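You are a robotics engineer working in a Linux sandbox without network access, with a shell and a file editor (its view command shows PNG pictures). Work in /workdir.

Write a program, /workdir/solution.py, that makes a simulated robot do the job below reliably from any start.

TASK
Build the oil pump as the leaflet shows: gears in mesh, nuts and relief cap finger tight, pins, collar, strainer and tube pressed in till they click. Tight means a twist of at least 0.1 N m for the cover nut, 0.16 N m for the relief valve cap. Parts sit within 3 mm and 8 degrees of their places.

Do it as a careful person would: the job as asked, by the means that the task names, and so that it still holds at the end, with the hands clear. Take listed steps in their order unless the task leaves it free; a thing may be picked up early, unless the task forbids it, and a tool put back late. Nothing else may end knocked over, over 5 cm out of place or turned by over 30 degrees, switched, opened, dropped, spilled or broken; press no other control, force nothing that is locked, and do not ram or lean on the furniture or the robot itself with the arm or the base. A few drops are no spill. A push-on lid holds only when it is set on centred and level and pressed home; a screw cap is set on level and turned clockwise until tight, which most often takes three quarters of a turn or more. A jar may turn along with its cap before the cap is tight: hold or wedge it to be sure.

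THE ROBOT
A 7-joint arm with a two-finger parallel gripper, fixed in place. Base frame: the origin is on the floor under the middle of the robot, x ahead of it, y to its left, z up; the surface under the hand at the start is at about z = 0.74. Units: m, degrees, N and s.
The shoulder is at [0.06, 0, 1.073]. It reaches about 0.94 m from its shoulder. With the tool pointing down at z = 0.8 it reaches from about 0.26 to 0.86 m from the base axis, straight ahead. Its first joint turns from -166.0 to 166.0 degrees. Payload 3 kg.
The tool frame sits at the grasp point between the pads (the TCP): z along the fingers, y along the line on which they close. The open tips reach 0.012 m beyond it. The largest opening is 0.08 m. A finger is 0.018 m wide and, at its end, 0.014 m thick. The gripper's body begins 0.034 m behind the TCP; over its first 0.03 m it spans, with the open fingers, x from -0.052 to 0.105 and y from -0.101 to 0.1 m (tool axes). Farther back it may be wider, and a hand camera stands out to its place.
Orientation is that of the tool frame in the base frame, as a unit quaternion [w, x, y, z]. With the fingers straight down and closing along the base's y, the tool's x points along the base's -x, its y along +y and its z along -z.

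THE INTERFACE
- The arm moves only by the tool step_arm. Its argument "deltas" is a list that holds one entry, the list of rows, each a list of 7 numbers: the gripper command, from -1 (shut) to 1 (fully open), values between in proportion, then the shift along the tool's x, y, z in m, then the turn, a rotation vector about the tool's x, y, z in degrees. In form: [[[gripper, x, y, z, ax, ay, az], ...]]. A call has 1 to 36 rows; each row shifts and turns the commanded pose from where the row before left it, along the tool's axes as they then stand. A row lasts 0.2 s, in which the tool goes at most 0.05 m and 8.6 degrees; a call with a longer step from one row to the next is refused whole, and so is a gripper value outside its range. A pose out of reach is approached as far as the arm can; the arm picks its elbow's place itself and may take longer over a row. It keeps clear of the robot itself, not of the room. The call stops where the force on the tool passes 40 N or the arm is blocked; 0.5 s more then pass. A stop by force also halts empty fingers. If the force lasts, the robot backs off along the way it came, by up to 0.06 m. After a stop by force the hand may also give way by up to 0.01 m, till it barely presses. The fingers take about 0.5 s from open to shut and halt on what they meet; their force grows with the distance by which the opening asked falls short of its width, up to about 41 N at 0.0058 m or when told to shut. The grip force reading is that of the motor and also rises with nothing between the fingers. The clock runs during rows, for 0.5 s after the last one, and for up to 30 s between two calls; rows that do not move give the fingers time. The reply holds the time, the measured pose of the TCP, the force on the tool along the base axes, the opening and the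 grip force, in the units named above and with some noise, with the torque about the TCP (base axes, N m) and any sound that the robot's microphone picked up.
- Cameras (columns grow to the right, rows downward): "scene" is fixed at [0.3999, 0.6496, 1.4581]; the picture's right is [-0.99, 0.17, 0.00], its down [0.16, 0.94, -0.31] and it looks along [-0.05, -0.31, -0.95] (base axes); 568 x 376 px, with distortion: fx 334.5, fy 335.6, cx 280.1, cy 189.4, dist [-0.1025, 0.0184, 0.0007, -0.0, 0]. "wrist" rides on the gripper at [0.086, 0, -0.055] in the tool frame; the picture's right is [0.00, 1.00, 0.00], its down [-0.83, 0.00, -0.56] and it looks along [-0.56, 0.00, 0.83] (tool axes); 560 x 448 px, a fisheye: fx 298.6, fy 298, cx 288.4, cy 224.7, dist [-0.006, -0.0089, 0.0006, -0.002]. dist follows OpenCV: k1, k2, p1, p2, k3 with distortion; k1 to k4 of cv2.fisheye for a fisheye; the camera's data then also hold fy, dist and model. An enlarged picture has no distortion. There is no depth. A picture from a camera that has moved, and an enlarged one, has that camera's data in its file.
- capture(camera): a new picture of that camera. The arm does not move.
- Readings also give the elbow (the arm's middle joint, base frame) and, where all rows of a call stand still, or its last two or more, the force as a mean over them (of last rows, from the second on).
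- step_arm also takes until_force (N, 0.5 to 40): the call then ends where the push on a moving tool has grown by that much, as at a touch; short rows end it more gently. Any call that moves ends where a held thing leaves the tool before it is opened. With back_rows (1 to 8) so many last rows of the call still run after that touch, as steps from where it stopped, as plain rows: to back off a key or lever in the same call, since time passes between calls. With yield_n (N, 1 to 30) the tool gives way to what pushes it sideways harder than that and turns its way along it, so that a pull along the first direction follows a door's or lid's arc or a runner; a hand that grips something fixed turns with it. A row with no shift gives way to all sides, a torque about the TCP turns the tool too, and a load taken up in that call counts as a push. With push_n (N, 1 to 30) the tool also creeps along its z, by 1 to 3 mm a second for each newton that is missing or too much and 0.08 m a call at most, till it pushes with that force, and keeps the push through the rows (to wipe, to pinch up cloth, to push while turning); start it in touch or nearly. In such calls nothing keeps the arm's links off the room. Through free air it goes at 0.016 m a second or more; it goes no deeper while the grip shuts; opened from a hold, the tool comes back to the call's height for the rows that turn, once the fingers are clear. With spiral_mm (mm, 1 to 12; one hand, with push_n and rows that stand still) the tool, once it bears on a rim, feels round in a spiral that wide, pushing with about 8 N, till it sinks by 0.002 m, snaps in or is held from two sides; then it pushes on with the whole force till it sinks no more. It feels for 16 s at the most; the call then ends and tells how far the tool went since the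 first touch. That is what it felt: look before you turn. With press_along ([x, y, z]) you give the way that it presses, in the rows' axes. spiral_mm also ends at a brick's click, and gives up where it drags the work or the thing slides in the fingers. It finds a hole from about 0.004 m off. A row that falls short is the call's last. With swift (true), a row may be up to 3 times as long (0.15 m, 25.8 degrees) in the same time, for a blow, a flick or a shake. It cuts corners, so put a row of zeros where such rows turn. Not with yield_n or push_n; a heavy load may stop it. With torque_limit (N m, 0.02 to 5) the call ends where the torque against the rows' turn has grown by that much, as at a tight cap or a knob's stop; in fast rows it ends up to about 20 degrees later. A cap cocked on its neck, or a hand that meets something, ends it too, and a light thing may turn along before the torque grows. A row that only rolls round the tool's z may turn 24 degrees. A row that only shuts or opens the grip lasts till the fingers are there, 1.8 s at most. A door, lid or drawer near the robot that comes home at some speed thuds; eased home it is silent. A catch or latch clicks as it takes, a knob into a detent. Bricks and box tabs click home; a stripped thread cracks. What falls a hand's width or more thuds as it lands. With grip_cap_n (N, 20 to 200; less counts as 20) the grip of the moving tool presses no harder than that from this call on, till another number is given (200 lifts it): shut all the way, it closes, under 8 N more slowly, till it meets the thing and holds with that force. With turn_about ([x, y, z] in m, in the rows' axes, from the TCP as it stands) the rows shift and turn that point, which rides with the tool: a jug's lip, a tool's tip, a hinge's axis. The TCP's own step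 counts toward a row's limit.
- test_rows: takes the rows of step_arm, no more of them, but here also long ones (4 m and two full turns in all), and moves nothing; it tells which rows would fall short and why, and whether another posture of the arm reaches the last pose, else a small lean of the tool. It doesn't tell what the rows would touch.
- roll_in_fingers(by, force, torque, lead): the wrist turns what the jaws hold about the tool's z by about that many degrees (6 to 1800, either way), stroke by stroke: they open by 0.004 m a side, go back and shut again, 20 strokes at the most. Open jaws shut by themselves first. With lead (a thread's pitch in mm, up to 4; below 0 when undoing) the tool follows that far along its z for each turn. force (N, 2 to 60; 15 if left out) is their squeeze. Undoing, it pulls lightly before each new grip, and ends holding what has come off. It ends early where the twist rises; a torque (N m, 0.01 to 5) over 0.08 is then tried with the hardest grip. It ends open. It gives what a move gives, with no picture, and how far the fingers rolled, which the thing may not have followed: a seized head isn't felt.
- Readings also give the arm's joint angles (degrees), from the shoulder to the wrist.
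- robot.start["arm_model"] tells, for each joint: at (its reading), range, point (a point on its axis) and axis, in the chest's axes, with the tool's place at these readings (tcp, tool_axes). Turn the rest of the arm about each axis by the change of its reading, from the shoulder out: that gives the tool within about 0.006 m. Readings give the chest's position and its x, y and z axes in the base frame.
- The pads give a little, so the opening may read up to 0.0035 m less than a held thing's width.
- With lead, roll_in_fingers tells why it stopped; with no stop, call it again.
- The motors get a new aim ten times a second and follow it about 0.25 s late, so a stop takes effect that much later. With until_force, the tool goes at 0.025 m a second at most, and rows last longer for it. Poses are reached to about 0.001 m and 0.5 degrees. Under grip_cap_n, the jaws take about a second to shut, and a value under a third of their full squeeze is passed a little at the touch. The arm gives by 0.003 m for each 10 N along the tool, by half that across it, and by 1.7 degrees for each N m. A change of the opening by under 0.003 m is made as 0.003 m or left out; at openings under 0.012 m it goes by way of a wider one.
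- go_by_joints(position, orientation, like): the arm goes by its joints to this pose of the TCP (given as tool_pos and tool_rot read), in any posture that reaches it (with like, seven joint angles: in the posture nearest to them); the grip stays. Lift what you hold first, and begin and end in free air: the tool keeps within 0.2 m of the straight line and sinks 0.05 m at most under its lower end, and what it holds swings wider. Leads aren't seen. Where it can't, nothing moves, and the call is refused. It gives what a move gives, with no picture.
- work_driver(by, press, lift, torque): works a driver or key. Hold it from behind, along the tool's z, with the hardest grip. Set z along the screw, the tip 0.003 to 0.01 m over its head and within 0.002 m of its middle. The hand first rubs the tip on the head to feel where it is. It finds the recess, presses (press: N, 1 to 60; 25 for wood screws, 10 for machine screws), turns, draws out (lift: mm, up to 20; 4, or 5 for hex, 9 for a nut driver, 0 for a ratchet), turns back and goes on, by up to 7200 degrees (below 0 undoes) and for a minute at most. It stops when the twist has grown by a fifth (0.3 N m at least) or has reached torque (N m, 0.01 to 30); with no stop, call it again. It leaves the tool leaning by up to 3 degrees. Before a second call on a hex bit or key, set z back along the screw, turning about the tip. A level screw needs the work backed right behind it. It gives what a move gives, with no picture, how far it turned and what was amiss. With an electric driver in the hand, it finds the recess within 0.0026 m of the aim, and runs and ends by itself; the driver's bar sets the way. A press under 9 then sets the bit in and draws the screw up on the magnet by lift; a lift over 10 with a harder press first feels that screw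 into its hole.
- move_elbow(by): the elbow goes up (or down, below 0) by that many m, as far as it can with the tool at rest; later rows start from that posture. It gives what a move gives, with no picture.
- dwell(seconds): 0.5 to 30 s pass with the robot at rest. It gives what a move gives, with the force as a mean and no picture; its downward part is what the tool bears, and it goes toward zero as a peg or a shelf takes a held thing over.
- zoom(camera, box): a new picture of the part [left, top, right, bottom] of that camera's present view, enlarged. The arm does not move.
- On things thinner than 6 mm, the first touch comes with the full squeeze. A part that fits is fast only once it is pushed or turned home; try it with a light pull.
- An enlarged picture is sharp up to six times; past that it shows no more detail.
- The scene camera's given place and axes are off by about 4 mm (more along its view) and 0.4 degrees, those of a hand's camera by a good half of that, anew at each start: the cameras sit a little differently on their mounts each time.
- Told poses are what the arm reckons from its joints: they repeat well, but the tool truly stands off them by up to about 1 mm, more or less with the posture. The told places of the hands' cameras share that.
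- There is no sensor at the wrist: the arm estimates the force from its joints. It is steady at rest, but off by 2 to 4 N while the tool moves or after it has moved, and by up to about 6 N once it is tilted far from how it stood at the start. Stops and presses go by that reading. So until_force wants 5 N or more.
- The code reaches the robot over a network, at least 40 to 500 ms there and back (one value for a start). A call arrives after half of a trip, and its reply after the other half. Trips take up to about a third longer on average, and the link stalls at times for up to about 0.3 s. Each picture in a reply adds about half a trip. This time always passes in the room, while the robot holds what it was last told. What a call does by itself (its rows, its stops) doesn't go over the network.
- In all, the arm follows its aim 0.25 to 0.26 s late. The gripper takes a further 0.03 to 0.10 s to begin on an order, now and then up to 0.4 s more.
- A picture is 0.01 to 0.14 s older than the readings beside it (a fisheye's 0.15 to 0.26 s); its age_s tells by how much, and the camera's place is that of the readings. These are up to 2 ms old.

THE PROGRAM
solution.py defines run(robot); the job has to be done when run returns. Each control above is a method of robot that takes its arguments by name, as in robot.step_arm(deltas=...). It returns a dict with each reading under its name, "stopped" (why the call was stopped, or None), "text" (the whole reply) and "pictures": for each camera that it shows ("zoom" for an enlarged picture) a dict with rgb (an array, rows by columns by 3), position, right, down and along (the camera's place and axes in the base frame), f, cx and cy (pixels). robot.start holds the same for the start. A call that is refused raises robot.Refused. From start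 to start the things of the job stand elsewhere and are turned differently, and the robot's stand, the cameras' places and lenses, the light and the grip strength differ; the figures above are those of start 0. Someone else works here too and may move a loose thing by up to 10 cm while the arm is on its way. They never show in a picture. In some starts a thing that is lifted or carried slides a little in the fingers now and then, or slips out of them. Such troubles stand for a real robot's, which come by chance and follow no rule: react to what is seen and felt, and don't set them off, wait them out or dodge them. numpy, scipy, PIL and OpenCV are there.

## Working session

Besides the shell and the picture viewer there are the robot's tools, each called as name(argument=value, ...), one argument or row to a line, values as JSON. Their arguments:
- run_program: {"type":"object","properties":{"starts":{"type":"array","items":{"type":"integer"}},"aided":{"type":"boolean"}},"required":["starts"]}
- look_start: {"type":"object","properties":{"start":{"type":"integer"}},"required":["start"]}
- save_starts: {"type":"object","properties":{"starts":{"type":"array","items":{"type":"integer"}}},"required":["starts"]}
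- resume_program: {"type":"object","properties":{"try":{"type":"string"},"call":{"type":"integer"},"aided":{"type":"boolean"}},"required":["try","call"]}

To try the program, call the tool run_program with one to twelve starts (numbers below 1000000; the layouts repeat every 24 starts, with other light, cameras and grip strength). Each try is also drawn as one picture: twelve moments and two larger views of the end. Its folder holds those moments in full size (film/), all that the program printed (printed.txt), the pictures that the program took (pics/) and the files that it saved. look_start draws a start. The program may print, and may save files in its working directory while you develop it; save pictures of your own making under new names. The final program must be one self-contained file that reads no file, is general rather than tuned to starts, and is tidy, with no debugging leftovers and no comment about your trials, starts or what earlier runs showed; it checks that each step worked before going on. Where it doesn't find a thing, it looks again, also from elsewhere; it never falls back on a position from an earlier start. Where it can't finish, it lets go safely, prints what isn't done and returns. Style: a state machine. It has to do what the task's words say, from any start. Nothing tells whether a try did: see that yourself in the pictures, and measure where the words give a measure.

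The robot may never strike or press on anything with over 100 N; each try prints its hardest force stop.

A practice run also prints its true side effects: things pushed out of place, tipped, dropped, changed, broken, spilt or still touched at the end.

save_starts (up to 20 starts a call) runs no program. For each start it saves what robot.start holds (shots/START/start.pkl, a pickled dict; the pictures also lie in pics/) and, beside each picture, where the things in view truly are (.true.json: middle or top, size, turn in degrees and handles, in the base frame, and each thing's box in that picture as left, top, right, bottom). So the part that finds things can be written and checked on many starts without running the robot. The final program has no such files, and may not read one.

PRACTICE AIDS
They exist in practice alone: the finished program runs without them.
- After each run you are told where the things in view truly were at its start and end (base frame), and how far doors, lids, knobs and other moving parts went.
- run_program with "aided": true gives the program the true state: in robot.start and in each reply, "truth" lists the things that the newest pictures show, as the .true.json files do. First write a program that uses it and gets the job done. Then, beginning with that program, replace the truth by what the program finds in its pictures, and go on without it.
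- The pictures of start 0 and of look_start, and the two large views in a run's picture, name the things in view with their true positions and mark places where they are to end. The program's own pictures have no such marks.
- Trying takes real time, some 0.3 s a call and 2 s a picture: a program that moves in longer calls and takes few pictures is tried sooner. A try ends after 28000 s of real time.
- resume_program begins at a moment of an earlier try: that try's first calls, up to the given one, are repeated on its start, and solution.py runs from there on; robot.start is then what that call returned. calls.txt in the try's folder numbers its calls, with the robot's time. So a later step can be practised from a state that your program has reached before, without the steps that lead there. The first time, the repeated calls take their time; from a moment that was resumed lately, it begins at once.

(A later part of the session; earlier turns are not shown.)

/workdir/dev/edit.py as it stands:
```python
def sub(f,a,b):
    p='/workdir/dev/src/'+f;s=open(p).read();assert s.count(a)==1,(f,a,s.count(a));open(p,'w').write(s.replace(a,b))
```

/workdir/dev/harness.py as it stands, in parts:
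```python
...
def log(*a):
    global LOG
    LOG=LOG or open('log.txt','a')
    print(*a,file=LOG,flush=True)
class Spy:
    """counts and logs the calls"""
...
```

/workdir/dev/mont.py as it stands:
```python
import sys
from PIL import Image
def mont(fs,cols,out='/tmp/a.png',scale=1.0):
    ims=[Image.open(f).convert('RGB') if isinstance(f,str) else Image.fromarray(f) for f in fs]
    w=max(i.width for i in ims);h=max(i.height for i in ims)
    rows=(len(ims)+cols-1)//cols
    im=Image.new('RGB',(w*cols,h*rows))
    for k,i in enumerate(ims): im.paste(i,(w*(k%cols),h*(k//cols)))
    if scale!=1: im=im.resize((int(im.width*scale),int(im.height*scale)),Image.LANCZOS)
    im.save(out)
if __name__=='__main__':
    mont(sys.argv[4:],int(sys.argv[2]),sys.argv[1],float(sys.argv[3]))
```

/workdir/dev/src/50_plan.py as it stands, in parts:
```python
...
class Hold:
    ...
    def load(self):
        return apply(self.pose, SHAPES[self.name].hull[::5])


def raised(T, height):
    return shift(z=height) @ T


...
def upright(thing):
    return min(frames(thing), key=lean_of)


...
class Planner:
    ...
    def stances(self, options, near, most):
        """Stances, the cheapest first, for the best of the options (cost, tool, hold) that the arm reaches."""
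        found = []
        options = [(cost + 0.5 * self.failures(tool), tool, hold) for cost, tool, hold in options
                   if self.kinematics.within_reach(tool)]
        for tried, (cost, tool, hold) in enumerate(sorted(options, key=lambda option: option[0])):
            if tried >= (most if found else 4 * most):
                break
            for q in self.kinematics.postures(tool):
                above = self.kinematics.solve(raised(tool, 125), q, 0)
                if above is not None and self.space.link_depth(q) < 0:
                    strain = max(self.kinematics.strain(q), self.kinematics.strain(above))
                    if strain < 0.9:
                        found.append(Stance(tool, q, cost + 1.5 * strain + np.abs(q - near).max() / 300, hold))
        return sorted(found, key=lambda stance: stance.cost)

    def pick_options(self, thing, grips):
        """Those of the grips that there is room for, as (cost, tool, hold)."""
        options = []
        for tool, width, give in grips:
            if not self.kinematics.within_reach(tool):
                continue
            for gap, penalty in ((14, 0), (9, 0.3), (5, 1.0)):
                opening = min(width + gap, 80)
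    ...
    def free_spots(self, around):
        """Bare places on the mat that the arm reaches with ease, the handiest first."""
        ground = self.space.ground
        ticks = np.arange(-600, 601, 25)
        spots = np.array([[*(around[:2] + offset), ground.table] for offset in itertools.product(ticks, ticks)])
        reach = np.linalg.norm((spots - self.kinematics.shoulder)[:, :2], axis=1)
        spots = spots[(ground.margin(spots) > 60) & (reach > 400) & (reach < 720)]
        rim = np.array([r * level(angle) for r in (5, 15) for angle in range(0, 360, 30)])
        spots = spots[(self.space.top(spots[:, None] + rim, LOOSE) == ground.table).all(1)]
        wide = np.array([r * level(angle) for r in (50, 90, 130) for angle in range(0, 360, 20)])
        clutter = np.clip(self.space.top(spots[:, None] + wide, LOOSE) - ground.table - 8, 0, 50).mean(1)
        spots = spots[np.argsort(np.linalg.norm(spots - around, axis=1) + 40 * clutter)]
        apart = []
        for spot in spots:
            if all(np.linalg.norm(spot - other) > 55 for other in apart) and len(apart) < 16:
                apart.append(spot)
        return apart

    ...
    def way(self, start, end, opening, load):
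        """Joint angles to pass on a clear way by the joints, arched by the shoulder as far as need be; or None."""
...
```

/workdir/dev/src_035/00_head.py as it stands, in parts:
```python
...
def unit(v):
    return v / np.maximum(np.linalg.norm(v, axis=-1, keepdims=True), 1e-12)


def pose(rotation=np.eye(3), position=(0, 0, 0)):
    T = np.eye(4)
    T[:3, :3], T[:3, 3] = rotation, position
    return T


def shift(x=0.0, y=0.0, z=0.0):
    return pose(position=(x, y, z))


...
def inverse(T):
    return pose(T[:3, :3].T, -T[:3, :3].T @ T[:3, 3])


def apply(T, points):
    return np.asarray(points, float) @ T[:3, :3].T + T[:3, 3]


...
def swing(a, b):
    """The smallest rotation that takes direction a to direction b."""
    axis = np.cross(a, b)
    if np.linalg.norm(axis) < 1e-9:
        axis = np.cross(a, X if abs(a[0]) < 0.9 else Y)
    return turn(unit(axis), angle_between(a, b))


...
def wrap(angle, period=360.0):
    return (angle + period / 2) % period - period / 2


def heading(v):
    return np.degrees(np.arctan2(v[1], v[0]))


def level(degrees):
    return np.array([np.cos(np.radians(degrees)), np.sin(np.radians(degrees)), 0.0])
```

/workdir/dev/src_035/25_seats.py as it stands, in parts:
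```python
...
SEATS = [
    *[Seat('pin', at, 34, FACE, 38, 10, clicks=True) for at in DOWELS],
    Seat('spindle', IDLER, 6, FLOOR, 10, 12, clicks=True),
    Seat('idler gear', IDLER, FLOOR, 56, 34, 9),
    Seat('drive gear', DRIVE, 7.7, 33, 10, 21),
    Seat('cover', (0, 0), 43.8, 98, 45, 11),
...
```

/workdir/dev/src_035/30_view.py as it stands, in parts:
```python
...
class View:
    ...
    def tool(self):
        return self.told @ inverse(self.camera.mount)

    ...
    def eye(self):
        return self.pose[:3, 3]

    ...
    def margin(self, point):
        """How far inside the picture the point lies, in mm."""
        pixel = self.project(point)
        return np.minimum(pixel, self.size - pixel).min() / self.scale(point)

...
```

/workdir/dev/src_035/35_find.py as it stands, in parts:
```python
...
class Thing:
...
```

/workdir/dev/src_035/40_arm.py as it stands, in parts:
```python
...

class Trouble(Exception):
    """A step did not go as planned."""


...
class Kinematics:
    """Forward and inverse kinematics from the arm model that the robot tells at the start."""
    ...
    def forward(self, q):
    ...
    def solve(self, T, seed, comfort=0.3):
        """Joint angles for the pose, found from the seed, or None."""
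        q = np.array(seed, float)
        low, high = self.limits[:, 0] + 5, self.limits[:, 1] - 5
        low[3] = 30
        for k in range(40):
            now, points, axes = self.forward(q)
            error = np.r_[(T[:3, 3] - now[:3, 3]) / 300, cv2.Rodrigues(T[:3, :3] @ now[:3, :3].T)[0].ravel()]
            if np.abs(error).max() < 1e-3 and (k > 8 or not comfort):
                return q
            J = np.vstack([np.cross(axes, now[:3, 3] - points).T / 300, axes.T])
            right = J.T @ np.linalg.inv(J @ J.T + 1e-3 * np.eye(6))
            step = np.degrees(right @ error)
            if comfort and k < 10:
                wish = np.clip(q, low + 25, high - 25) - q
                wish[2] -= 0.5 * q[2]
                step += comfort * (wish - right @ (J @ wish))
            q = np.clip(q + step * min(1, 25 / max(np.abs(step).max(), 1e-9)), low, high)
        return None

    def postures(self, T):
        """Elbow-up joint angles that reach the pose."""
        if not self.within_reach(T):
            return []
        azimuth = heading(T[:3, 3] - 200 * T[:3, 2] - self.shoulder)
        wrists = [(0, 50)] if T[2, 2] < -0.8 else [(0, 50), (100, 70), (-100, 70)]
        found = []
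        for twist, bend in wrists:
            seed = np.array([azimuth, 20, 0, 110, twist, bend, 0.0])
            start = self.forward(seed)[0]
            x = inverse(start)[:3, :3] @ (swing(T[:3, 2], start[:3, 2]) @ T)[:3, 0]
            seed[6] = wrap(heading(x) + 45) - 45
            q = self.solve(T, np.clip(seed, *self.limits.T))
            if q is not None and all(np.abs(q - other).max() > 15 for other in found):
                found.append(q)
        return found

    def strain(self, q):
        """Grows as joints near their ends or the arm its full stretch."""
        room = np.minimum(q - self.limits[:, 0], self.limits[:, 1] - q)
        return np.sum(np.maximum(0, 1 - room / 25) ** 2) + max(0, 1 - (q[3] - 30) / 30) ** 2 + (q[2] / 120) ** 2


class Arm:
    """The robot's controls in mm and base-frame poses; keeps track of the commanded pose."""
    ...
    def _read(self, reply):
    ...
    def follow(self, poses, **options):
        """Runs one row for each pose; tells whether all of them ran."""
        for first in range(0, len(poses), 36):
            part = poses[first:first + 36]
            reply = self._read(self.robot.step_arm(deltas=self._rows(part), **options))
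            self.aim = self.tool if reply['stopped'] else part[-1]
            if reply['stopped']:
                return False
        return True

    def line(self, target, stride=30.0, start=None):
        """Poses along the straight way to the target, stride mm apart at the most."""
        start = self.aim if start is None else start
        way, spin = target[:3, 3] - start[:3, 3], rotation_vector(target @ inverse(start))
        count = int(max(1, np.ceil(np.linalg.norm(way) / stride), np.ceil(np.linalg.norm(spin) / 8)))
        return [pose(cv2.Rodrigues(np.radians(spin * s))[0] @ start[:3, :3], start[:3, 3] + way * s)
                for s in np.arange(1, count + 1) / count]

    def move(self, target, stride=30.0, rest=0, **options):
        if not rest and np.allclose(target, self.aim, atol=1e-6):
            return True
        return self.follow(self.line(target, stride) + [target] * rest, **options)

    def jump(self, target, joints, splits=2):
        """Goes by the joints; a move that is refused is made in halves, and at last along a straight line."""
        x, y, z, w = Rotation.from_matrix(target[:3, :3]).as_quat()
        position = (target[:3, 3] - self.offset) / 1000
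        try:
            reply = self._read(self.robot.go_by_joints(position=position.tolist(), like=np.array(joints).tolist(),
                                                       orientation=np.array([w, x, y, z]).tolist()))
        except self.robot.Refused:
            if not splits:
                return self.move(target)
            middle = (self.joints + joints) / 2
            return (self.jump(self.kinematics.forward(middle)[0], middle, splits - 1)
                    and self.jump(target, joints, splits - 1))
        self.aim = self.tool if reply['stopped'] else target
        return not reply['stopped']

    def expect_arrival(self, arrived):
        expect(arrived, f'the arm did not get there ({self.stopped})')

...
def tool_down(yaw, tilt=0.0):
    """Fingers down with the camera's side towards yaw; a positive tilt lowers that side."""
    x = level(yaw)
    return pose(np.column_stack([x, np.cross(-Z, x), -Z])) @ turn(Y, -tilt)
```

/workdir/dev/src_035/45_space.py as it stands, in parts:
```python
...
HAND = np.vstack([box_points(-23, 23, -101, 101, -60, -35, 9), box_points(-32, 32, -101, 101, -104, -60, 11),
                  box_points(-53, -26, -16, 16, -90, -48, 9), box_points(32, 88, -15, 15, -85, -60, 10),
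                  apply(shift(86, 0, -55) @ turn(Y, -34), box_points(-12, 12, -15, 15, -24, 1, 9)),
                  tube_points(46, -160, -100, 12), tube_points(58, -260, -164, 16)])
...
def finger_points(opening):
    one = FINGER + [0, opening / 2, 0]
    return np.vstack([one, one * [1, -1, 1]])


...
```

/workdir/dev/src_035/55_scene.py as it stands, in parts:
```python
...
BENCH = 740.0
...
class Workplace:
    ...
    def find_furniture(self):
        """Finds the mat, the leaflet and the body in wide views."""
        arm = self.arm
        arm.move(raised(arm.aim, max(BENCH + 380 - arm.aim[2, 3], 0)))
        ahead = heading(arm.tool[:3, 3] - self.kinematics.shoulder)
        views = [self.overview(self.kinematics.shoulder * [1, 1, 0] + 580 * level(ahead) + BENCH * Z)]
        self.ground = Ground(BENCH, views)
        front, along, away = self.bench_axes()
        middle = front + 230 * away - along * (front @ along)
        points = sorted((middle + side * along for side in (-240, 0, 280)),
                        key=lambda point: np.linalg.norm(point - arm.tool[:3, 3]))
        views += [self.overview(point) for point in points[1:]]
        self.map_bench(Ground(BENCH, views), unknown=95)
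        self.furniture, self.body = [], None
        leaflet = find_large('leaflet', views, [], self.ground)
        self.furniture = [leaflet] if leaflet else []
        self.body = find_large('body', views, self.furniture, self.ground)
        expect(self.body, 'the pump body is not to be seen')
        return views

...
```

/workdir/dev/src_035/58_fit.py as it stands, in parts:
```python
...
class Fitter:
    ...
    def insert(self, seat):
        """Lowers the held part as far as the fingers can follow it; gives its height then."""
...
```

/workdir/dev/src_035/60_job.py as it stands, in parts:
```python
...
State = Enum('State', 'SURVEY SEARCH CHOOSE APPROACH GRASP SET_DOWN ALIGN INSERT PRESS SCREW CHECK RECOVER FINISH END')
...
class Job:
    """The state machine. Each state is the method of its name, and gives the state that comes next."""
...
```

View /tmp/a.png

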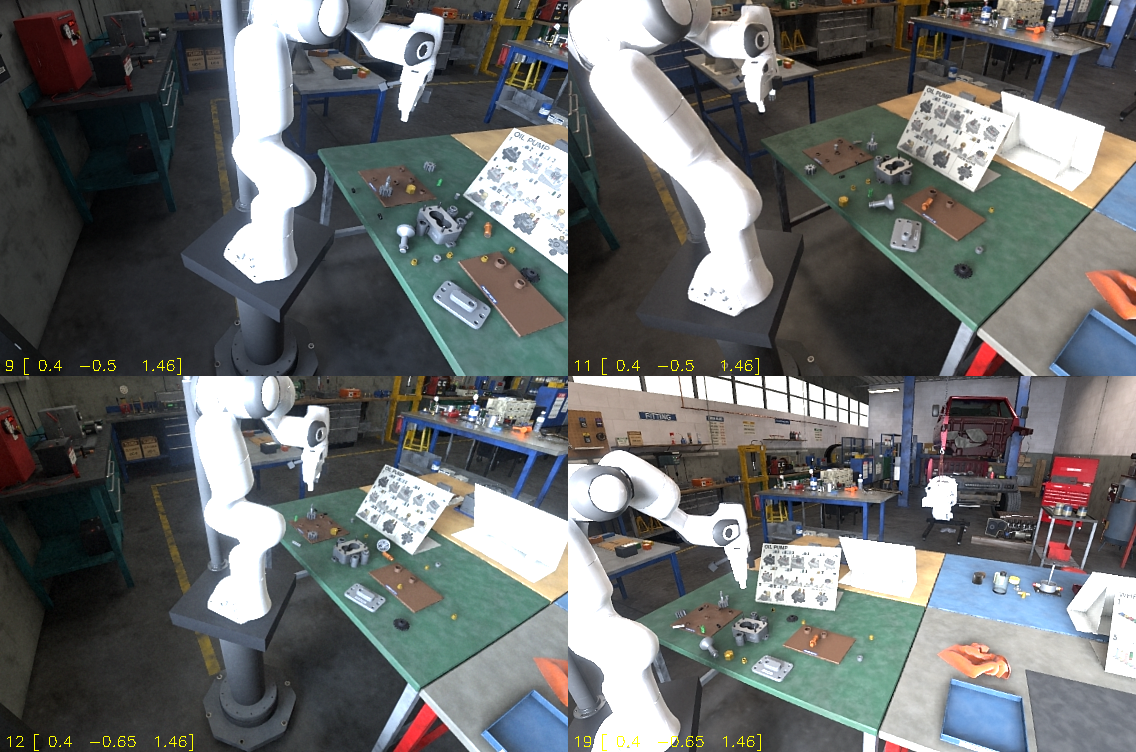

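```bash
cd /workdir; grep -c "out of reach" runs/*/log.txt | grep -v ":0"; grep -h "out of reach" runs/0[0-2]*/log.txt runs/03[0-4]*/log.txt | cut -c1-300 | head -20; cat > /tmp/h.py <<'E'
exec(open('/workdir/dev/off.py').read())
s=pickle.load(open(f'shots/44/start.pkl','rb'));k=Kinematics(s);P=np.array([-160,170.]);q0=np.array(s['joint angles'])
def gaps(q):
    T,p,a=k.forward(q);E,W=p[3],p[4]
    up=np.array([k.shoulder+t*(p[2]-k.shoulder) for t in np.linspace(0,1,6)])
    fore=np.array([E+t*(W-E) for t in np.linspace(0,1,12)])
    hand=apply(T,np.vstack([HAND,finger_points(80)]))
    d=lambda x:np.linalg.norm(x[:,:2]-P,axis=1).min()
    return f'up {d(up):4.0f} fore {d(fore):4.0f} +{d(fore[6:]+80*a[5]):4.0f} -{d(fore[6:]-80*a[5]):4.0f} hand {d(hand):4.0f} tool {T[:3,3].round()} wrist {W.round()} elbow {E.round()}'
def path(ws):
    for a,b in zip(ws,ws[1:]):
        print('leg',b)
        for t in np.linspace(0,1,6): print('  ',gaps(a+t*(b-a)))
q=q0
w1=q+[15,0,0,0,0,0,0]
w2=np.array([w1[0],-20,q[2],25,0,0,q[6]])
w3=np.array([60,0,0,25,0,0,60.])
w4=np.array([60,-10,0,110,0,80,60.])
path([q,w1,w2,w3,w4])
E
python /tmp/h.py
```

```text
runs/025_start2/log.txt:1
runs/029_start74/log.txt:1
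runs/037_start44/log.txt:445
   [882 t1969.1] step_arm 4 {} p [586.1 291.1 830.7] F [-0.1  0.9  0.6] M [-0.05 -0.08 -0.04] w 67.8 g 0  {'out of reach, approached as far as the arm can': 'row 4 (row 4: the arm is stretched; short by 0.006 m and 0.0 degrees)'}
   [782 t1633.2] step_arm 4 {} p [582.5 278.7 823.4] F [ 1.6  0.4 -1.9] M [-0.14  0.25 -0.28] w 67.8 g 0  {'out of reach, approached as far as the arm can': 'row 3 (row 3: the arm is stretched; short by 0.009 m and 0.0 degrees)'}
leg [ 69.7 -38.1  63.3 138.8  37.3  65.9  94.8]
   up  278 fore    9 +  75 -  86 hand   95 tool [-185.  366. 1040.] wrist [-178.  279. 1247.] elbow [ -96.  -93. 1345.]
   up  278 fore    6 +  85 -  75 hand   84 tool [-204.  353. 1040.] wrist [-192.  266. 1247.] elbow [ -91. -101. 1345.]
   up  278 fore   20 +  96 -  64 hand   74 tool [-222.  339. 1040.] wrist [-205.  253. 1247.] elbow [ -85. -109. 1345.]
   up  278 fore   33 + 109 -  50 hand   67 tool [-240.  323. 1040.] wrist [-218.  238. 1247.] elbow [ -79. -116. 1345.]
   up  278 fore   43 + 122 -  37 hand   63 tool [-256.  307. 1040.] wrist [-230.  223. 1247.] elbow [ -73. -123. 1345.]
   up  278 fore   55 + 135 -  26 hand   63 tool [-272.  290. 1040.] wrist [-242.  208. 1247.] elbow [ -67. -130. 1345.]
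leg [ 69.7 -20.   63.3  25.    0.    0.   94.8]
   up  278 fore   55 + 135 -  26 hand   63 tool [-272.  290. 1040.] wrist [-242.  208. 1247.] elbow [ -67. -130. 1345.]
   up  278 fore  106 + 186 -  27 hand  137 tool [-410.  337. 1237.] wrist [-312.  187. 1374.] elbow [ -61. -114. 1355.]
   up  278 fore  141 + 219 -  61 hand  136 tool [-492.  298. 1481.] wrist [-338.  135. 1505.] elbow [ -54.  -97. 1363.]
   up  278 fore  168 + 244 -  93 hand  143 tool [-478.  180. 1722.] wrist [-314.   61. 1623.] elbow [ -48.  -79. 1371.]
   up  278 fore  205 + 270 - 140 hand  185 tool [-362.   11. 1900.] wrist [-245.  -22. 1711.] elbow [ -41.  -61. 1378.]
   up  278 fore  247 + 297 - 232 hand  247 tool [-172. -171. 1969.] wrist [-140. -104. 1756.] elbow [ -34.  -43. 1383.]
leg [60.  0.  0. 25.  0.  0. 60.]
   up  278 fore  247 + 297 - 232 hand  247 tool [-172. -171. 1969.] wrist [-140. -104. 1756.] elbow [ -34.  -43. 1383.]
   up  278 fore  213 + 230 - 214 hand  161 tool [-122.  -83. 1992.] wrist [ -95.  -33. 1775.] elbow [ -13.  -10. 1391.]
   up  278 fore  184 + 164 - 231 hand  117 tool [ -62.   -5. 2006.] wrist [ -41.   30. 1785.] elbow [  13.   19. 1396.]
   up  278 fore  200 + 132 - 274 hand  110 tool [   5.   61. 2010.] wrist [  19.   81. 1787.] elbow [  42.   42. 1396.]
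   up  278 fore  247 + 167 - 327 hand  138 tool [  77.  114. 2007.] wrist [  82.  121. 1782.] elbow [  72.   60. 1394.]
   up  278 fore  279 + 217 - 368 hand  200 tool [ 149.  154. 1997.] wrist [ 145.  147. 1772.] elbow [ 101.   71. 1389.]
leg [ 60. -10.   0. 110.   0.  80.  60.]
   up  278 fore  279 + 217 - 368 hand  200 tool [ 149.  154. 1997.] wrist [ 145.  147. 1772.] elbow [ 101.   71. 1389.]
   up  278 fore  278 + 237 - 380 hand  249 tool [ 249.  327. 1928.] wrist [ 188.  221. 1739.] elbow [  96.   62. 1392.]
   up  278 fore  277 + 258 - 394 hand  319 tool [ 325.  459. 1781.] wrist [ 224.  284. 1682.] elbow [  90.   52. 1394.]
   up  278 fore  276 + 275 - 405 hand  396 tool [ 363.  525. 1585.] wrist [ 251.  331. 1605.] elbow [  85.   42. 1396.]
   up  278 fore  276 + 284 - 411 hand  454 tool [ 358.  515. 1381.] wrist [ 267.  358. 1513.] elbow [  79.   33. 1398.]
   up  278 fore  276 + 282 - 410 hand  444 tool [ 314.  439. 1206.] wrist [ 270.  363. 1413.] elbow [  73.   23. 1399.]
```

```bash
cd /workdir; grep -n "\.solve(" dev/src/*.py | cut -c1-170; cat > /tmp/e.py <<'E'
import sys;sys.path.insert(0,'/workdir/dev')
from edit import sub
sub('40_arm.py','''class Trouble(Exception):''','''POLE = np.array([-160.0, 170.0])    # the tall pole on the robot's stand


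class Trouble(Exception):''')
sub('40_arm.py',"wish[2] -= 0.5 * q[2]","wish[2] -= 0.5 * (q[2] - seed[2])")
sub('40_arm.py','''        """Elbow-up joint angles that reach the pose."""''','''        """Elbow-up joint angles that reach the pose, with the elbow swung aside where the pole is in the way."""''')
sub('40_arm.py','''            seed = np.array([azimuth, 20, 0, 110, twist, bend, 0.0])
            start = self.forward(seed)[0]
            x = inverse(start)[:3, :3] @ (swing(T[:3, 2], start[:3, 2]) @ T)[:3, 0]
            seed[6] = wrap(heading(x) + 45) - 45
            q = self.solve(T, np.clip(seed, *self.limits.T))
''','''            for aside in (0, 20, 40, 60):
                seed = np.array([azimuth - 0.8 * aside, 20, aside, 110, twist, bend, 0.0])
                start = self.forward(seed)[0]
                x = inverse(start)[:3, :3] @ (swing(T[:3, 2], start[:3, 2]) @ T)[:3, 0]
                seed[6] = wrap(heading(x) + 45) - 45
                q = self.solve(T, np.clip(seed, *self.limits.T))
                if q is None or self.pole_gap(q) > 90:
                    break
''')
sub('40_arm.py','''    def strain(self, q):''','''    def pole_gap(self, q):
        """How far the middle of the forearm, which bows out to one side, is from the pole."""
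        _, points, axes = self.forward(q)
        along = np.linspace(0, 1, 9)[:, None]
        forearm = points[3] + along * (points[4] - points[3]) + np.clip(240 * along - 80, 0, 80) * axes[5]
        return np.linalg.norm(forearm[:, :2] - POLE, axis=1).min()

    def strain(self, q):''')
sub('40_arm.py','''    def jump(self, target, joints, splits=2):
        """Goes by the joints; a move that is refused is made in halves, and at last along a straight line."""
        x, y, z, w = Rotation.from_matrix(target[:3, :3]).as_quat()
        position = (target[:3, 3] - self.offset) / 1000
        try:
            reply = self._read(self.robot.go_by_joints(position=position.tolist(), like=np.array(joints).tolist(),
                                                       orientation=np.array([w, x, y, z]).tolist()))
        except self.robot.Refused:
            if not splits:
                return self.move(target)
            middle = (self.joints + joints) / 2
            return (self.jump(self.kinematics.forward(middle)[0], middle, splits - 1)
                    and self.jump(target, joints, splits - 1))
        self.aim = self.tool if reply['stopped'] else target
        return not reply['stopped']
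''','''    def _by_joints(self, target, joints):
        """Asks for one move by the joints; tells whether the robot took it on."""
        x, y, z, w = Rotation.from_matrix(target[:3, :3]).as_quat()
        position = (target[:3, 3] - self.offset) / 1000
        try:
            self._read(self.robot.go_by_joints(position=position.tolist(), like=np.array(joints).tolist(),
                                               orientation=np.array([w, x, y, z]).tolist()))
        except self.robot.Refused:
            return False
        self.aim = self.tool if self.stopped else target
        return True

    def jump(self, target, joints, splits=2):
        """Goes by the joints; a move that is refused is made in halves, and at last along a straight line."""
        if self._by_joints(target, joints):
            return not self.stopped
        if not splits:
            return self.move(target)
        middle = (self.joints + joints) / 2
        return (self.jump(self.kinematics.forward(middle)[0], middle, splits - 1)
                and self.jump(target, joints, splits - 1))

    def bend(self, joints):
        """Turns the joints to these angles by short moves; tells whether they got there."""
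        stops = np.linspace(self.joints, joints, int(np.abs(joints - self.joints).max() // 25) + 2)[1:]
        return all(self._by_joints(self.kinematics.forward(q)[0], q) and not self.stopped for q in stops)

    def leave_pole(self):
        """Swings an arm that stands near the pole to its front. One hooked behind it gets there by way of upright."""
        first = np.eye(7)[0]
        beyond = heading(self.tool[:3, 3] - self.kinematics.shoulder) - 90
        if beyond > 10 and not self.bend(self.joints - beyond * first):
            away = self.joints + 12 * first
            upright_behind = [away[0], -20, away[2], 25, 0, 0, away[6]]
            for joints in (away, upright_behind, [30, 0, 0, 25, 0, 0, 30], [60, -10, 0, 120, 0, 70, 60]):
                self.bend(joints)
''')
sub('55_scene.py','''        arm = self.arm
        arm.move(raised(arm.aim, max(BENCH''','''        arm = self.arm
        arm.leave_pole()
        arm.move(raised(arm.aim, max(BENCH''')
E
python /tmp/e.py; awk 'length>120' dev/src/*.py
cat > dev/x_pole.py <<'E'

def run(robot):
    spy=Spy(robot);arm=Arm(spy);k=arm.kinematics
    global VERBOSE
    VERBOSE=True
    arm.leave_pole();log('after',arm.joints,arm.tool[:3,3])
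    VERBOSE=False
    home=np.array([85,0,0,120,0,60,60.]);arm.bend(home)
    # what a shortfall does to the commanded pose
    r=robot.step_arm(deltas=[[[1,.04,0,0,0,0,0]]*14]);log(r['text']);arm._read(r);log('aim was',arm.aim[:3,3],arm.aim[:3,0])
    r=robot.step_arm(deltas=[[[1,-.04,0,0,0,0,0]]*2]);log(r['text']);arm._read(r);arm.aim=arm.tool
    log(arm.jump(k.forward(home)[0],home))
    for az in (112,119,126,133,140):
        for r in (400,500,620):
            for yaw in (0,180):
                T=shift(*(k.shoulder*[1,1,0]+r*level(az)+900*Z))@tool_down(az+yaw+40)
                qs=k.postures(T)
                if not qs: log(az,r,yaw,'none');continue
                q=qs[0];pre=q-25*np.eye(7)[0]
                a=arm.bend(pre);ok=a and arm._by_joints(T,q)
                log(az,r,yaw,q.round(),f'gap {k.pole_gap(q):.0f} strain {k.strain(q):.2f}',a,ok,arm.joints.round(),arm.stopped)
                if ok: arm.bend(pre)
E
dev/build.sh dev/harness.py dev/x_pole.py
```

```text
dev/src/30_view.py:229:            step = -np.linalg.solve(H + np.diag([0.5, 0.5, 0.5, 0.02, 0.02, 0.02]), g)
dev/src/30_view.py:317:        step = -np.linalg.solve(H, g)
dev/src/40_arm.py:78:            q = self.solve(T, np.clip(seed, *self.limits.T))
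dev/src/50_plan.py:217:                above = self.kinematics.solve(raised(tool, 125), q, 0)
dev/src/55_scene.py:49:                end = self.kinematics.solve(last, joints, 0)
dev/src/55_scene.py:63:        joints = self.kinematics.solve(tool, stance.joints, 0)
2740 solution.py
```

run_program(
  starts=[44],
  aided=true,
)

```text
start 44: the program ran to its end; ended at 108 s after 78 calls; force stops 0; side effects: none; picture: runs/040_start44/film.png
truly, at the start (base frame, m): oil pump body middle [0.172, 0.495, 0.774], turned -81.0 degrees; idler gear middle [-0.229, 0.625, 0.752], turned -161.0 degrees; drive gear middle [-0.103, 0.344, 0.785], turned 62.0 degrees; pump cover middle [0.391, 0.358, 0.753], turned -29.0 degrees; relief plunger middle [0.002, 0.731, 0.751], turned 11.0 degrees; relief spring middle [0.251, 0.629, 0.755], turned 75.0 degrees; drive sprocket middle [0.405, 0.492, 0.756], turned -136.0 degrees; idler spindle middle [-0.234, 0.42, 0.747], turned -30.0 degrees; dowel pin middle [0.032, 0.412, 0.746], turned -82.0 degrees; dowel pin middle [0.205, 0.317, 0.746], turned -1.0 degrees; cover nut middle [0.068, 0.714, 0.746], turned -45.0 degrees; cover nut middle [0.373, 0.733, 0.746], turned -103.0 degrees; cover nut middle [0.416, 0.701, 0.746], turned 109.0 degrees; cover nut middle [0.262, 0.358, 0.746], turned -2.0 degrees; relief valve cap middle [0.156, 0.35, 0.752], turned -148.0 degrees; retaining collar middle [0.55, 0.352, 0.746], turned -31.0 degrees
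truly, at the end (base frame, m): oil pump body middle [0.172, 0.495, 0.774], turned -81.0 degrees; idler gear middle [-0.229, 0.625, 0.752], turned -161.0 degrees; drive gear middle [-0.103, 0.344, 0.785], turned 62.0 degrees; pump cover middle [0.391, 0.358, 0.753], turned -29.0 degrees; relief plunger middle [0.002, 0.731, 0.751], turned 11.0 degrees; relief spring middle [0.251, 0.629, 0.755], turned 75.0 degrees; drive sprocket middle [0.405, 0.492, 0.756], turned -136.0 degrees; idler spindle middle [-0.234, 0.42, 0.747], turned -30.0 degrees; dowel pin middle [0.032, 0.412, 0.746], turned -82.0 degrees; dowel pin middle [0.205, 0.317, 0.746], turned -1.0 degrees; cover nut middle [0.068, 0.714, 0.746], turned -45.0 degrees; cover nut middle [0.373, 0.733, 0.746], turned -103.0 degrees; cover nut middle [0.416, 0.701, 0.746], turned 109.0 degrees; cover nut middle [0.262, 0.358, 0.746], turned -2.0 degrees; relief valve cap middle [0.156, 0.35, 0.752], turned -148.0 degrees; retaining collar middle [0.55, 0.352, 0.746], turned -31.0 degrees
```

```bash
cd /workdir; d=$(ls -d runs/*_start44 | tail -1); cat $d/log.txt | cut -c1-200; cat $d/printed.txt
```

```text
   REFUSED go_by_joints it found no way there; nothing moved {'position': [-0.0680887504016873, 0.4218991622476708, 1.0402522422280267], 'like': [37.78291435232457, -38.1, 63.3, 138.8, 37.3, 65.9, 94.
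   [1 t1.1] go_by_joints  {} p [-256.5  307.3 1040.6] F [1.1 0.1 0.1] M [0.35 0.32 0.3 ] w 80.0 g 0  
   [2 t2.5] go_by_joints  {} p [-392.   361.3 1238.3] F [ 0.4 -0.3 -0.6] M [ 0.3   0.04 -0.09] w 80.0 g 0  
   [3 t4.0] go_by_joints  {} p [-474.7  327.  1481.2] F [-1.2 -0.7 -1.1] M [ 0.38 -0.15 -0.41] w 80.0 g 0  
   [4 t5.3] go_by_joints  {} p [-467.3  208.  1722.5] F [-1.1 -1.7 -0.8] M [ 0.3  -0.14 -0.57] w 80.0 g 0  
   [5 t6.9] go_by_joints  {} p [-360.9   32.7 1900.4] F [-0.4 -2.4 -3.1] M [ 0.32 -0.1  -0.24] w 80.0 g 0  
   [6 t8.2] go_by_joints  {} p [-180.1 -159.8 1968.6] F [ 2.  -3.7 -3.2] M [ 0.21 -0.14 -0.18] w 80.0 g 0  
   [7 t9.6] go_by_joints  {} p [ -83.6   -0.4 2002.8] F [ 1.6 -2.9 -2.7] M [ 0.41 -0.34 -0.33] w 80.0 g 0  
   [8 t10.9] go_by_joints  {} p [  61.5   84.2 2009.9] F [ 1.4 -3.1 -3.2] M [ 0.28 -0.41 -0.06] w 80.0 g 0  
   [9 t12.2] go_by_joints  {} p [ 214.2   88.9 1996.6] F [ 0.9 -2.4 -3.3] M [ 0.48 -0.43 -0.07] w 80.0 g 0  
   [10 t13.6] go_by_joints  {} p [ 405.6  265.4 1886.7] F [ 1.4 -1.  -2.2] M [ 0.67 -0.38 -0.2 ] w 80.0 g 0  
   [11 t15.0] go_by_joints  {} p [ 481.6  423.3 1658.7] F [ 0.2  0.  -1.1] M [ 0.47 -0.02 -0.29] w 80.0 g 0  
   [12 t16.4] go_by_joints  {} p [ 437.2  491.8 1380.9] F [-0.1 -0.3  0.3] M [ 0.15 -0.05  0.06] w 80.0 g 0  
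   [13 t17.8] go_by_joints  {} p [ 311.2  435.7 1137.9] F [0.1 0.  0.8] M [0.21 0.22 0.01] w 80.0 g 0  
after [ 58.5 -10.2   1.5 120.3   0.2  69.7  60. ] [ 311.2  435.7 1137.9]
time_s: 25.9
tool_pos: [-0.1946, 0.4008, 1.0617]
tool_rot: [-0.001, -0.215, 0.977, 0.001]
ft_force: [0.9, 0.6, 0.5]
ft_torque: [0.14, 0.05, 0.19]
opening: 0.08
grip_force: 0.2
joint angles: [164.9, -15.6, -40.5, 133.1, -11.7, 59.4, 106.6]
elbow: [0.098, 0.045, 1.394]
out of reach, approached as far as the arm can: row 9 (row 9: the arm would meet the robot's body; short by 0.026 m and 0.0 degrees)
joints allow a turn about the tool's z of: [0.0, -310.0]
chest position: [0.0001, 0.0, 1.0731]
chest axes: [[1.0, 0.0001, -0.0001], [-0.0001, 1.0, 0.0], [0.0001, 0.0, 1.0]]
aim was [ 107.6   542.24 1061.54] [-0.91 -0.42 -0.  ]
time_s: 27.0
tool_pos: [-0.1221, 0.4349, 1.0606]
tool_rot: [-0.001, -0.215, 0.977, -0.001]
ft_force: [-0.4, -0.5, 0.6]
ft_torque: [0.13, 0.03, 0.03]
opening: 0.08
grip_force: 0.2
joint angles: [144.2, -14.2, -30.1, 133.8, -8.2, 58.9, 94.2]
elbow: [0.091, 0.029, 1.397]
joints allow a turn about the tool's z of: [20.0, -300.0]
chest position: [0.0001, 0.0, 1.0731]
chest axes: [[1.0, -0.0001, 0.0], [0.0001, 1.0, 0.0], [0.0, 0.0, 1.0]]
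True
112 400 0 none
   REFUSED go_by_joints it found no way there; nothing moved {'position': [-0.08974263736636484, 0.370873541826715, 0.9], 'like': [47.45195347142341, -15.570191472993162, 68.90590704087758, 154.926140
112 400 180 [ 47. -16.  69. 155.  27.  34. -59.] gap 25 strain 0.39 True False [ 25. -14.  66. 155.  25.  33. -58.] None
112 500 0 none
112 500 180 [112.   8.   0. 137.   0.  35. -40.] gap 95 strain 0.00 True True [108.   8.   4. 137.  -2.  35. -39.] None
112 620 0 none
112 620 180 [112.  25.   0. 112.   0.  44. -40.] gap 141 strain 0.00 True True [109.  24.   3. 112.  -2.  44. -39.] None
119 400 0 none
   REFUSED go_by_joints it found no way there; nothing moved {'position': [-0.1338238480985348, 0.3498478828557583, 0.9], 'like': [54.45195347153908, -15.570191473161936, 68.9059070409274, 154.9261402
119 400 180 [ 54. -16.  69. 155.  27.  34. -59.] gap 18 strain 0.39 True False [ 31. -14.  67. 155.  25.  33. -58.] None
119 500 0 none
119 500 180 [ 63.  14.  55. 137. -19.  37. -26.] gap 86 strain 0.21 True True [ 63.  14.  55. 136. -20.  37. -26.] None
119 620 0 none
119 620 180 [119.  25.   0. 112.   0.  44. -40.] gap 110 strain 0.00 True True [116.  24.   3. 112.  -2.  44. -38.] None
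126 400 0 none
   REFUSED go_by_joints it found no way there; nothing moved {'position': [-0.1750141009169892, 0.32360679774997897, 0.9], 'like': [61.451953471423735, -15.57019147299341, 68.90590704087742, 154.92614
126 400 180 [ 61. -16.  69. 155.  27.  34. -59.] gap 41 strain 0.39 True False [ 38. -15.  67. 155.  25.  33. -58.] None
126 500 0 none
126 500 180 [ 70.  14.  55. 137. -19.  37. -26.] gap 52 strain 0.21 True True [ 69.  14.  56. 137. -20.  37. -26.] None
126 620 0 none
126 620 180 [110.  26.  17. 111. -10.  45. -33.] gap 109 strain 0.02 True True [108.  26.  20. 111. -12.  45. -33.] None
133 400 0 none
   REFUSED go_by_joints it found no way there; nothing moved {'position': [-0.0635060614748249, 0.3804262835133232, 0.900007426333179], 'like': [43.451953471423295, -15.570191472993395, 68.90590704087
133 400 180 [ 68. -16.  69. 155.  27.  34. -59.] gap 73 strain 0.39 False False [ 69.  -1.  40. 140.  14.  37. -50.] None
133 500 0 none
   REFUSED go_by_joints it found no way there; nothing moved {'position': [-0.28089918003124914, 0.3656768508095853, 0.9], 'like': [76.6772302316796, 14.076985312822897, 55.186876532680074, 136.701666
133 500 180 [ 77.  14.  55. 137. -19.  37. -26.] gap 20 strain 0.21 True False [ 51.  14.  56. 137. -20.  37. -26.] None
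133 620 0 none
133 620 180 [102.  29.  33. 111. -21.  46. -26.] gap 101 strain 0.08 True True [101.  29.  34. 111. -23.  47. -25.] None
140 400 0 none
   REFUSED go_by_joints it found no way there; nothing moved {'position': [-0.10894702202221736, 0.36252685413152785, 0.9000074263331844], 'like': [50.45195347153759, -15.570191473164446, 68.905907040
140 400 180 [ 75. -16.  69. 155.  27.  34. -59.] gap 105 strain 0.39 False False [ 66.   6.  49. 133.   4.  40. -43.] None
140 500 0 none
   REFUSED go_by_joints it found no way there; nothing moved {'position': [-0.32292222155948896, 0.32139380484326974, 0.9], 'like': [83.677230231274, 14.07698531267148, 55.186876532933624, 136.7016660
140 500 180 [ 84.  14.  55. 137. -19.  37. -26.] gap 22 strain 0.21 True False [ 58.  14.  55. 137. -20.  37. -26.] None
140 620 0 none
140 620 180 [ 98.  34.  46. 110. -32.  50. -20.] gap 91 strain 0.15 True True [ 97.  34.  47. 110. -32.  50. -20.] None
```

```bash
cd /workdir; cat > /tmp/e.py <<'E'
import sys;sys.path.insert(0,'/workdir/dev')
from edit import sub
sub('40_arm.py','''        azimuth = heading(T[:3, 3] - 200 * T[:3, 2] - self.shoulder)
        wrists = [(0, 50)] if T[2, 2] < -0.8 else [(0, 50), (100, 70), (-100, 70)]
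        found = []
        for twist, bend in wrists:
            for aside in (0, 20, 40, 60):
                seed = np.array([azimuth - 0.8 * aside, 20, aside, 110, twist, bend, 0.0])
                start = self.forward(seed)[0]
                x = inverse(start)[:3, :3] @ (swing(T[:3, 2], start[:3, 2]) @ T)[:3, 0]
                seed[6] = wrap(heading(x) + 45) - 45
                q = self.solve(T, np.clip(seed, *self.limits.T))
                if q is None or self.pole_gap(q) > 90:
                    break
            if q is not None and all(np.abs(q - other).max() > 15 for other in found):
                found.append(q)
        return found
''','''        found = []
        for twist, bend in [(0, 50)] if T[2, 2] < -0.8 else [(0, 50), (100, 70), (-100, 70)]:
            q = self.posture(T, 0, twist, bend)
            for aside in (20, 40, 60):
                if q is not None and self.pole_gap(q) < POLE_GAP:
                    swung = self.posture(T, aside, twist, bend)
                    if swung is not None and swung[1] > 5 and self.pole_gap(swung) > self.pole_gap(q):
                        q = swung
            if q is not None and all(np.abs(q - other).max() > 15 for other in found):
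                found.append(q)
        return found

    def posture(self, T, aside, twist, bend):
        """Joint angles for the pose with about that swing of the elbow, and twist and bend of the wrist; or None."""
        azimuth = heading(T[:3, 3] - 200 * T[:3, 2] - self.shoulder)
        seed = np.array([azimuth - 0.8 * aside, 20, aside, 110, twist, bend, 0.0])
        start = self.forward(seed)[0]
        x = inverse(start)[:3, :3] @ (swing(T[:3, 2], start[:3, 2]) @ T)[:3, 0]
        seed[6] = wrap(heading(x) + 45) - 45
        return self.solve(T, np.clip(seed, *self.limits.T))
''')
sub('40_arm.py','''POLE = np.array([-160.0, 170.0])    # the tall pole on the robot's stand
''','''POLE = np.array([-160.0, 170.0])    # the tall pole on the robot's stand
POLE_GAP = 85                       # how far the middle of the forearm should keep from it
''')
sub('40_arm.py','''        """Runs one row for each pose; tells whether all of them ran."""''','''        """Runs one row for each pose; tells whether all of them ran and the arm reached about the last."""''')
sub('40_arm.py','''            self.aim = self.tool if reply['stopped'] else part[-1]
            if reply['stopped']:
                return False''','''            self.aim = self.tool if self.stopped or 'out of reach' in reply['text'] else part[-1]
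            if self.stopped or np.linalg.norm((self.aim - part[-1])[:3, 3]) > 15:
                return False''')
sub('40_arm.py',"""f'the arm did not get there ({self.stopped})'""","""f'the arm did not get there ({self.stopped or "out of reach"})'""")
sub('50_plan.py','''                    if strain < 0.9:
                        found''','''                    if strain < 0.9:
                        strain += max(0, 1 - self.kinematics.pole_gap(q) / POLE_GAP)
                        found''')
sub('50_plan.py','''        reach = np.linalg.norm((spots - self.kinematics.shoulder)[:, :2], axis=1)
        spots = spots[(ground.margin(spots) > 60) & (reach > 400) & (reach < 720)]''','''        outward = (spots - self.kinematics.shoulder)[:, :2]
        reach, to_pole = np.linalg.norm(outward, axis=1), unit(POLE - self.kinematics.shoulder[:2])
        spots = spots[(ground.margin(spots) > 60) & (reach > 400) & (reach < 720) & (outward @ to_pole < 0.86 * reach)]''')
E
python /tmp/e.py; awk 'length>120' dev/src/*.py
cat > dev/only_strainer.py <<'E'

_survey=Job.survey
def survey(self):
    r=_survey(self)
    self.place.fitted=[Thing(s.name,shift(*s.at,s.home)) for s in SEATS[:-1]]
    return State.CHOOSE
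Job.survey=survey
E
dev/build.sh dev/harness.py dev/joblog.py dev/only_strainer.py; sed -n 1,60p dev/t_plan.py
```

```text
2779 solution.py
exec(open('/workdir/dev/off.py').read())
def load(n):
    f=f'/workdir/data/world{n}.pkl'
    g,known=pickle.load(open(f,'rb'))
    return g,known,[Thing(*p) for p in pickle.load(open(f'/workdir/data/parts{n}.pkl','rb'))]
def flat(g,t,spot):
    return g.settle(Thing(t.name,shift(*(spot-t.centre))@upright(t))).pose
for n in map(int,sys.argv[1:]):
    g,known,loose=load(n);K=Kinematics(start_of(n));S=Space(g,K);P=Planner(S);body=[k for k in known if k.name=='body'][0];fitted=[];q=K.zero;t0=time.time();out=[]
    for seat in SEATS:
        name=seat.name
        yaws=[0] if name=='cover' else range(0,360,90) if name=='sprocket' else range(0,360,15)
        goals=[(0,body.pose@shift(*seat.at,seat.home)@turn(Z,y)) for y in yaws];how=''
        t=[t for t in loose if t.name==name][0];loose.remove(t);S.fill(known+fitted+loose)
        for k in range(4):
            p=P.to_fit(t,seat,goals,q)
            if p: how+=f'F{p.cost:.1f}';break
            p=P.to_stand(t,q)
            if p:
                att=righted(p.hold);st=P.set_downs(p.hold,att,P.free_spots(t.centre),p.joints)[0]
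                how+=f'U{p.cost:.1f}/{st.cost:.1f}({lean_of(att):.0f}) ';t=Thing(name,pose(position=(st.tool@p.hold.pose)[:3,3]));continue
            p=P.to_shift(t,q)
            if not p: how+='!!NOPICK';break
            st=P.lay_down(p.hold,flat(g,t,P.free_spots(t.centre)[0]),t.centre,p.joints)
            if not st: how+='!!NOLAY';break
            how+=f'S{p.cost:.1f} ';t=g.settle(Thing(name,st.tool@p.hold.pose))
        else: how+='!!LOOP'
        if not how.startswith('F'): out.append(f'{name} {how}')
        fitted.append(Thing(name,goals[0][1]))
    print(n,f'{time.time()-t0:.0f}s',' | '.join(out),flush=True)
```

run_program(
  starts=[44,20],
  aided=true,
)

```text
start 44: the program ran to its end; ended at 676 s after 395 calls; force stops 0; side effects: none; picture: runs/041_start44/film.png
truly, at the start (base frame, m): oil pump body middle [0.172, 0.495, 0.774], turned -81.0 degrees; idler gear middle [-0.229, 0.625, 0.752], turned -161.0 degrees; drive gear middle [-0.103, 0.344, 0.785], turned 62.0 degrees; pump cover middle [0.391, 0.358, 0.753], turned -29.0 degrees; relief plunger middle [0.002, 0.731, 0.751], turned 11.0 degrees; relief spring middle [0.251, 0.629, 0.755], turned 75.0 degrees; drive sprocket middle [0.405, 0.492, 0.756], turned -136.0 degrees; idler spindle middle [-0.234, 0.42, 0.747], turned -30.0 degrees; dowel pin middle [0.032, 0.412, 0.746], turned -82.0 degrees; dowel pin middle [0.205, 0.317, 0.746], turned -1.0 degrees; cover nut middle [0.068, 0.714, 0.746], turned -45.0 degrees; cover nut middle [0.373, 0.733, 0.746], turned -103.0 degrees; cover nut middle [0.416, 0.701, 0.746], turned 109.0 degrees; cover nut middle [0.262, 0.358, 0.746], turned -2.0 degrees; relief valve cap middle [0.156, 0.35, 0.752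], turned -148.0 degrees; retaining collar middle [0.55, 0.352, 0.746], turned -31.0 degrees
truly, at the end (base frame, m): oil pump body middle [0.172, 0.494, 0.774], turned -81.0 degrees; idler gear middle [-0.229, 0.625, 0.752], turned -161.0 degrees; drive gear middle [-0.103, 0.344, 0.785], turned 62.0 degrees; pump cover middle [0.391, 0.358, 0.753], turned -29.0 degrees; relief plunger middle [0.002, 0.731, 0.751], turned 11.0 degrees; relief spring middle [0.251, 0.629, 0.755], turned 75.0 degrees; drive sprocket middle [0.405, 0.492, 0.756], turned -136.0 degrees; idler spindle middle [-0.234, 0.42, 0.747], turned -30.0 degrees; dowel pin middle [0.032, 0.412, 0.746], turned -82.0 degrees; dowel pin middle [0.205, 0.317, 0.746], turned -1.0 degrees; cover nut middle [0.068, 0.714, 0.746], turned -45.0 degrees; cover nut middle [0.373, 0.733, 0.746], turned -103.0 degrees; cover nut middle [0.416, 0.701, 0.746], turned 109.0 degrees; cover nut middle [0.262, 0.358, 0.746], turned -2.0 degrees; relief valve cap middle [0.156, 0.35, 0.752], turned -148.0 degrees; retaining collar middle [0.55, 0.352, 0.746], turned -31.0 degrees
SEARCH: the arm did not get there (out of reach)
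GRASP: the strainer slipped out of the fingers
The pump is built.

start 20: the program ran to its end; ended at 316 s after 188 calls; force stops 0; side effects: none; picture: runs/041_start20/film.png
truly, at the start (base frame, m): oil pump body middle [0.172, 0.495, 0.774], turned -81.0 degrees; idler gear middle [-0.229, 0.625, 0.752], turned -161.0 degrees; drive gear middle [-0.103, 0.344, 0.785], turned 62.0 degrees; pump cover middle [0.391, 0.358, 0.753], turned -29.0 degrees; relief plunger middle [0.002, 0.731, 0.751], turned 11.0 degrees; relief spring middle [0.251, 0.629, 0.755], turned 75.0 degrees; drive sprocket middle [0.405, 0.492, 0.756], turned -136.0 degrees; idler spindle middle [-0.234, 0.42, 0.747], turned -30.0 degrees; dowel pin middle [0.032, 0.412, 0.746], turned -82.0 degrees; dowel pin middle [0.205, 0.317, 0.746], turned -1.0 degrees; cover nut middle [0.068, 0.714, 0.746], turned -45.0 degrees; cover nut middle [0.373, 0.733, 0.746], turned -103.0 degrees; cover nut middle [0.416, 0.701, 0.746], turned 109.0 degrees; cover nut middle [0.262, 0.358, 0.746], turned -2.0 degrees; relief valve cap middle [0.156, 0.35, 0.752], turned -148.0 degrees; retaining collar middle [0.55, 0.352, 0.746], turned -31.0 degrees
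truly, at the end (base frame, m): oil pump body middle [0.172, 0.495, 0.774], turned -81.0 degrees; idler gear middle [-0.229, 0.625, 0.752], turned -161.0 degrees; drive gear middle [-0.103, 0.344, 0.785], turned 62.0 degrees; pump cover middle [0.391, 0.358, 0.753], turned -29.0 degrees; relief plunger middle [0.002, 0.731, 0.751], turned 11.0 degrees; relief spring middle [0.251, 0.629, 0.755], turned 75.0 degrees; drive sprocket middle [0.405, 0.492, 0.756], turned -136.0 degrees; idler spindle middle [-0.234, 0.42, 0.747], turned -30.0 degrees; dowel pin middle [0.032, 0.412, 0.746], turned -82.0 degrees; dowel pin middle [0.205, 0.317, 0.746], turned -1.0 degrees; cover nut middle [0.068, 0.714, 0.746], turned -45.0 degrees; cover nut middle [0.373, 0.733, 0.746], turned -103.0 degrees; cover nut middle [0.416, 0.701, 0.746], turned 109.0 degrees; cover nut middle [0.262, 0.358, 0.746], turned -2.0 degrees; relief valve cap middle [0.156, 0.35, 0.752], turned -148.0 degrees; retaining collar middle [0.55, 0.352, 0.746], turned -31.0 degrees
The pump is built.
```

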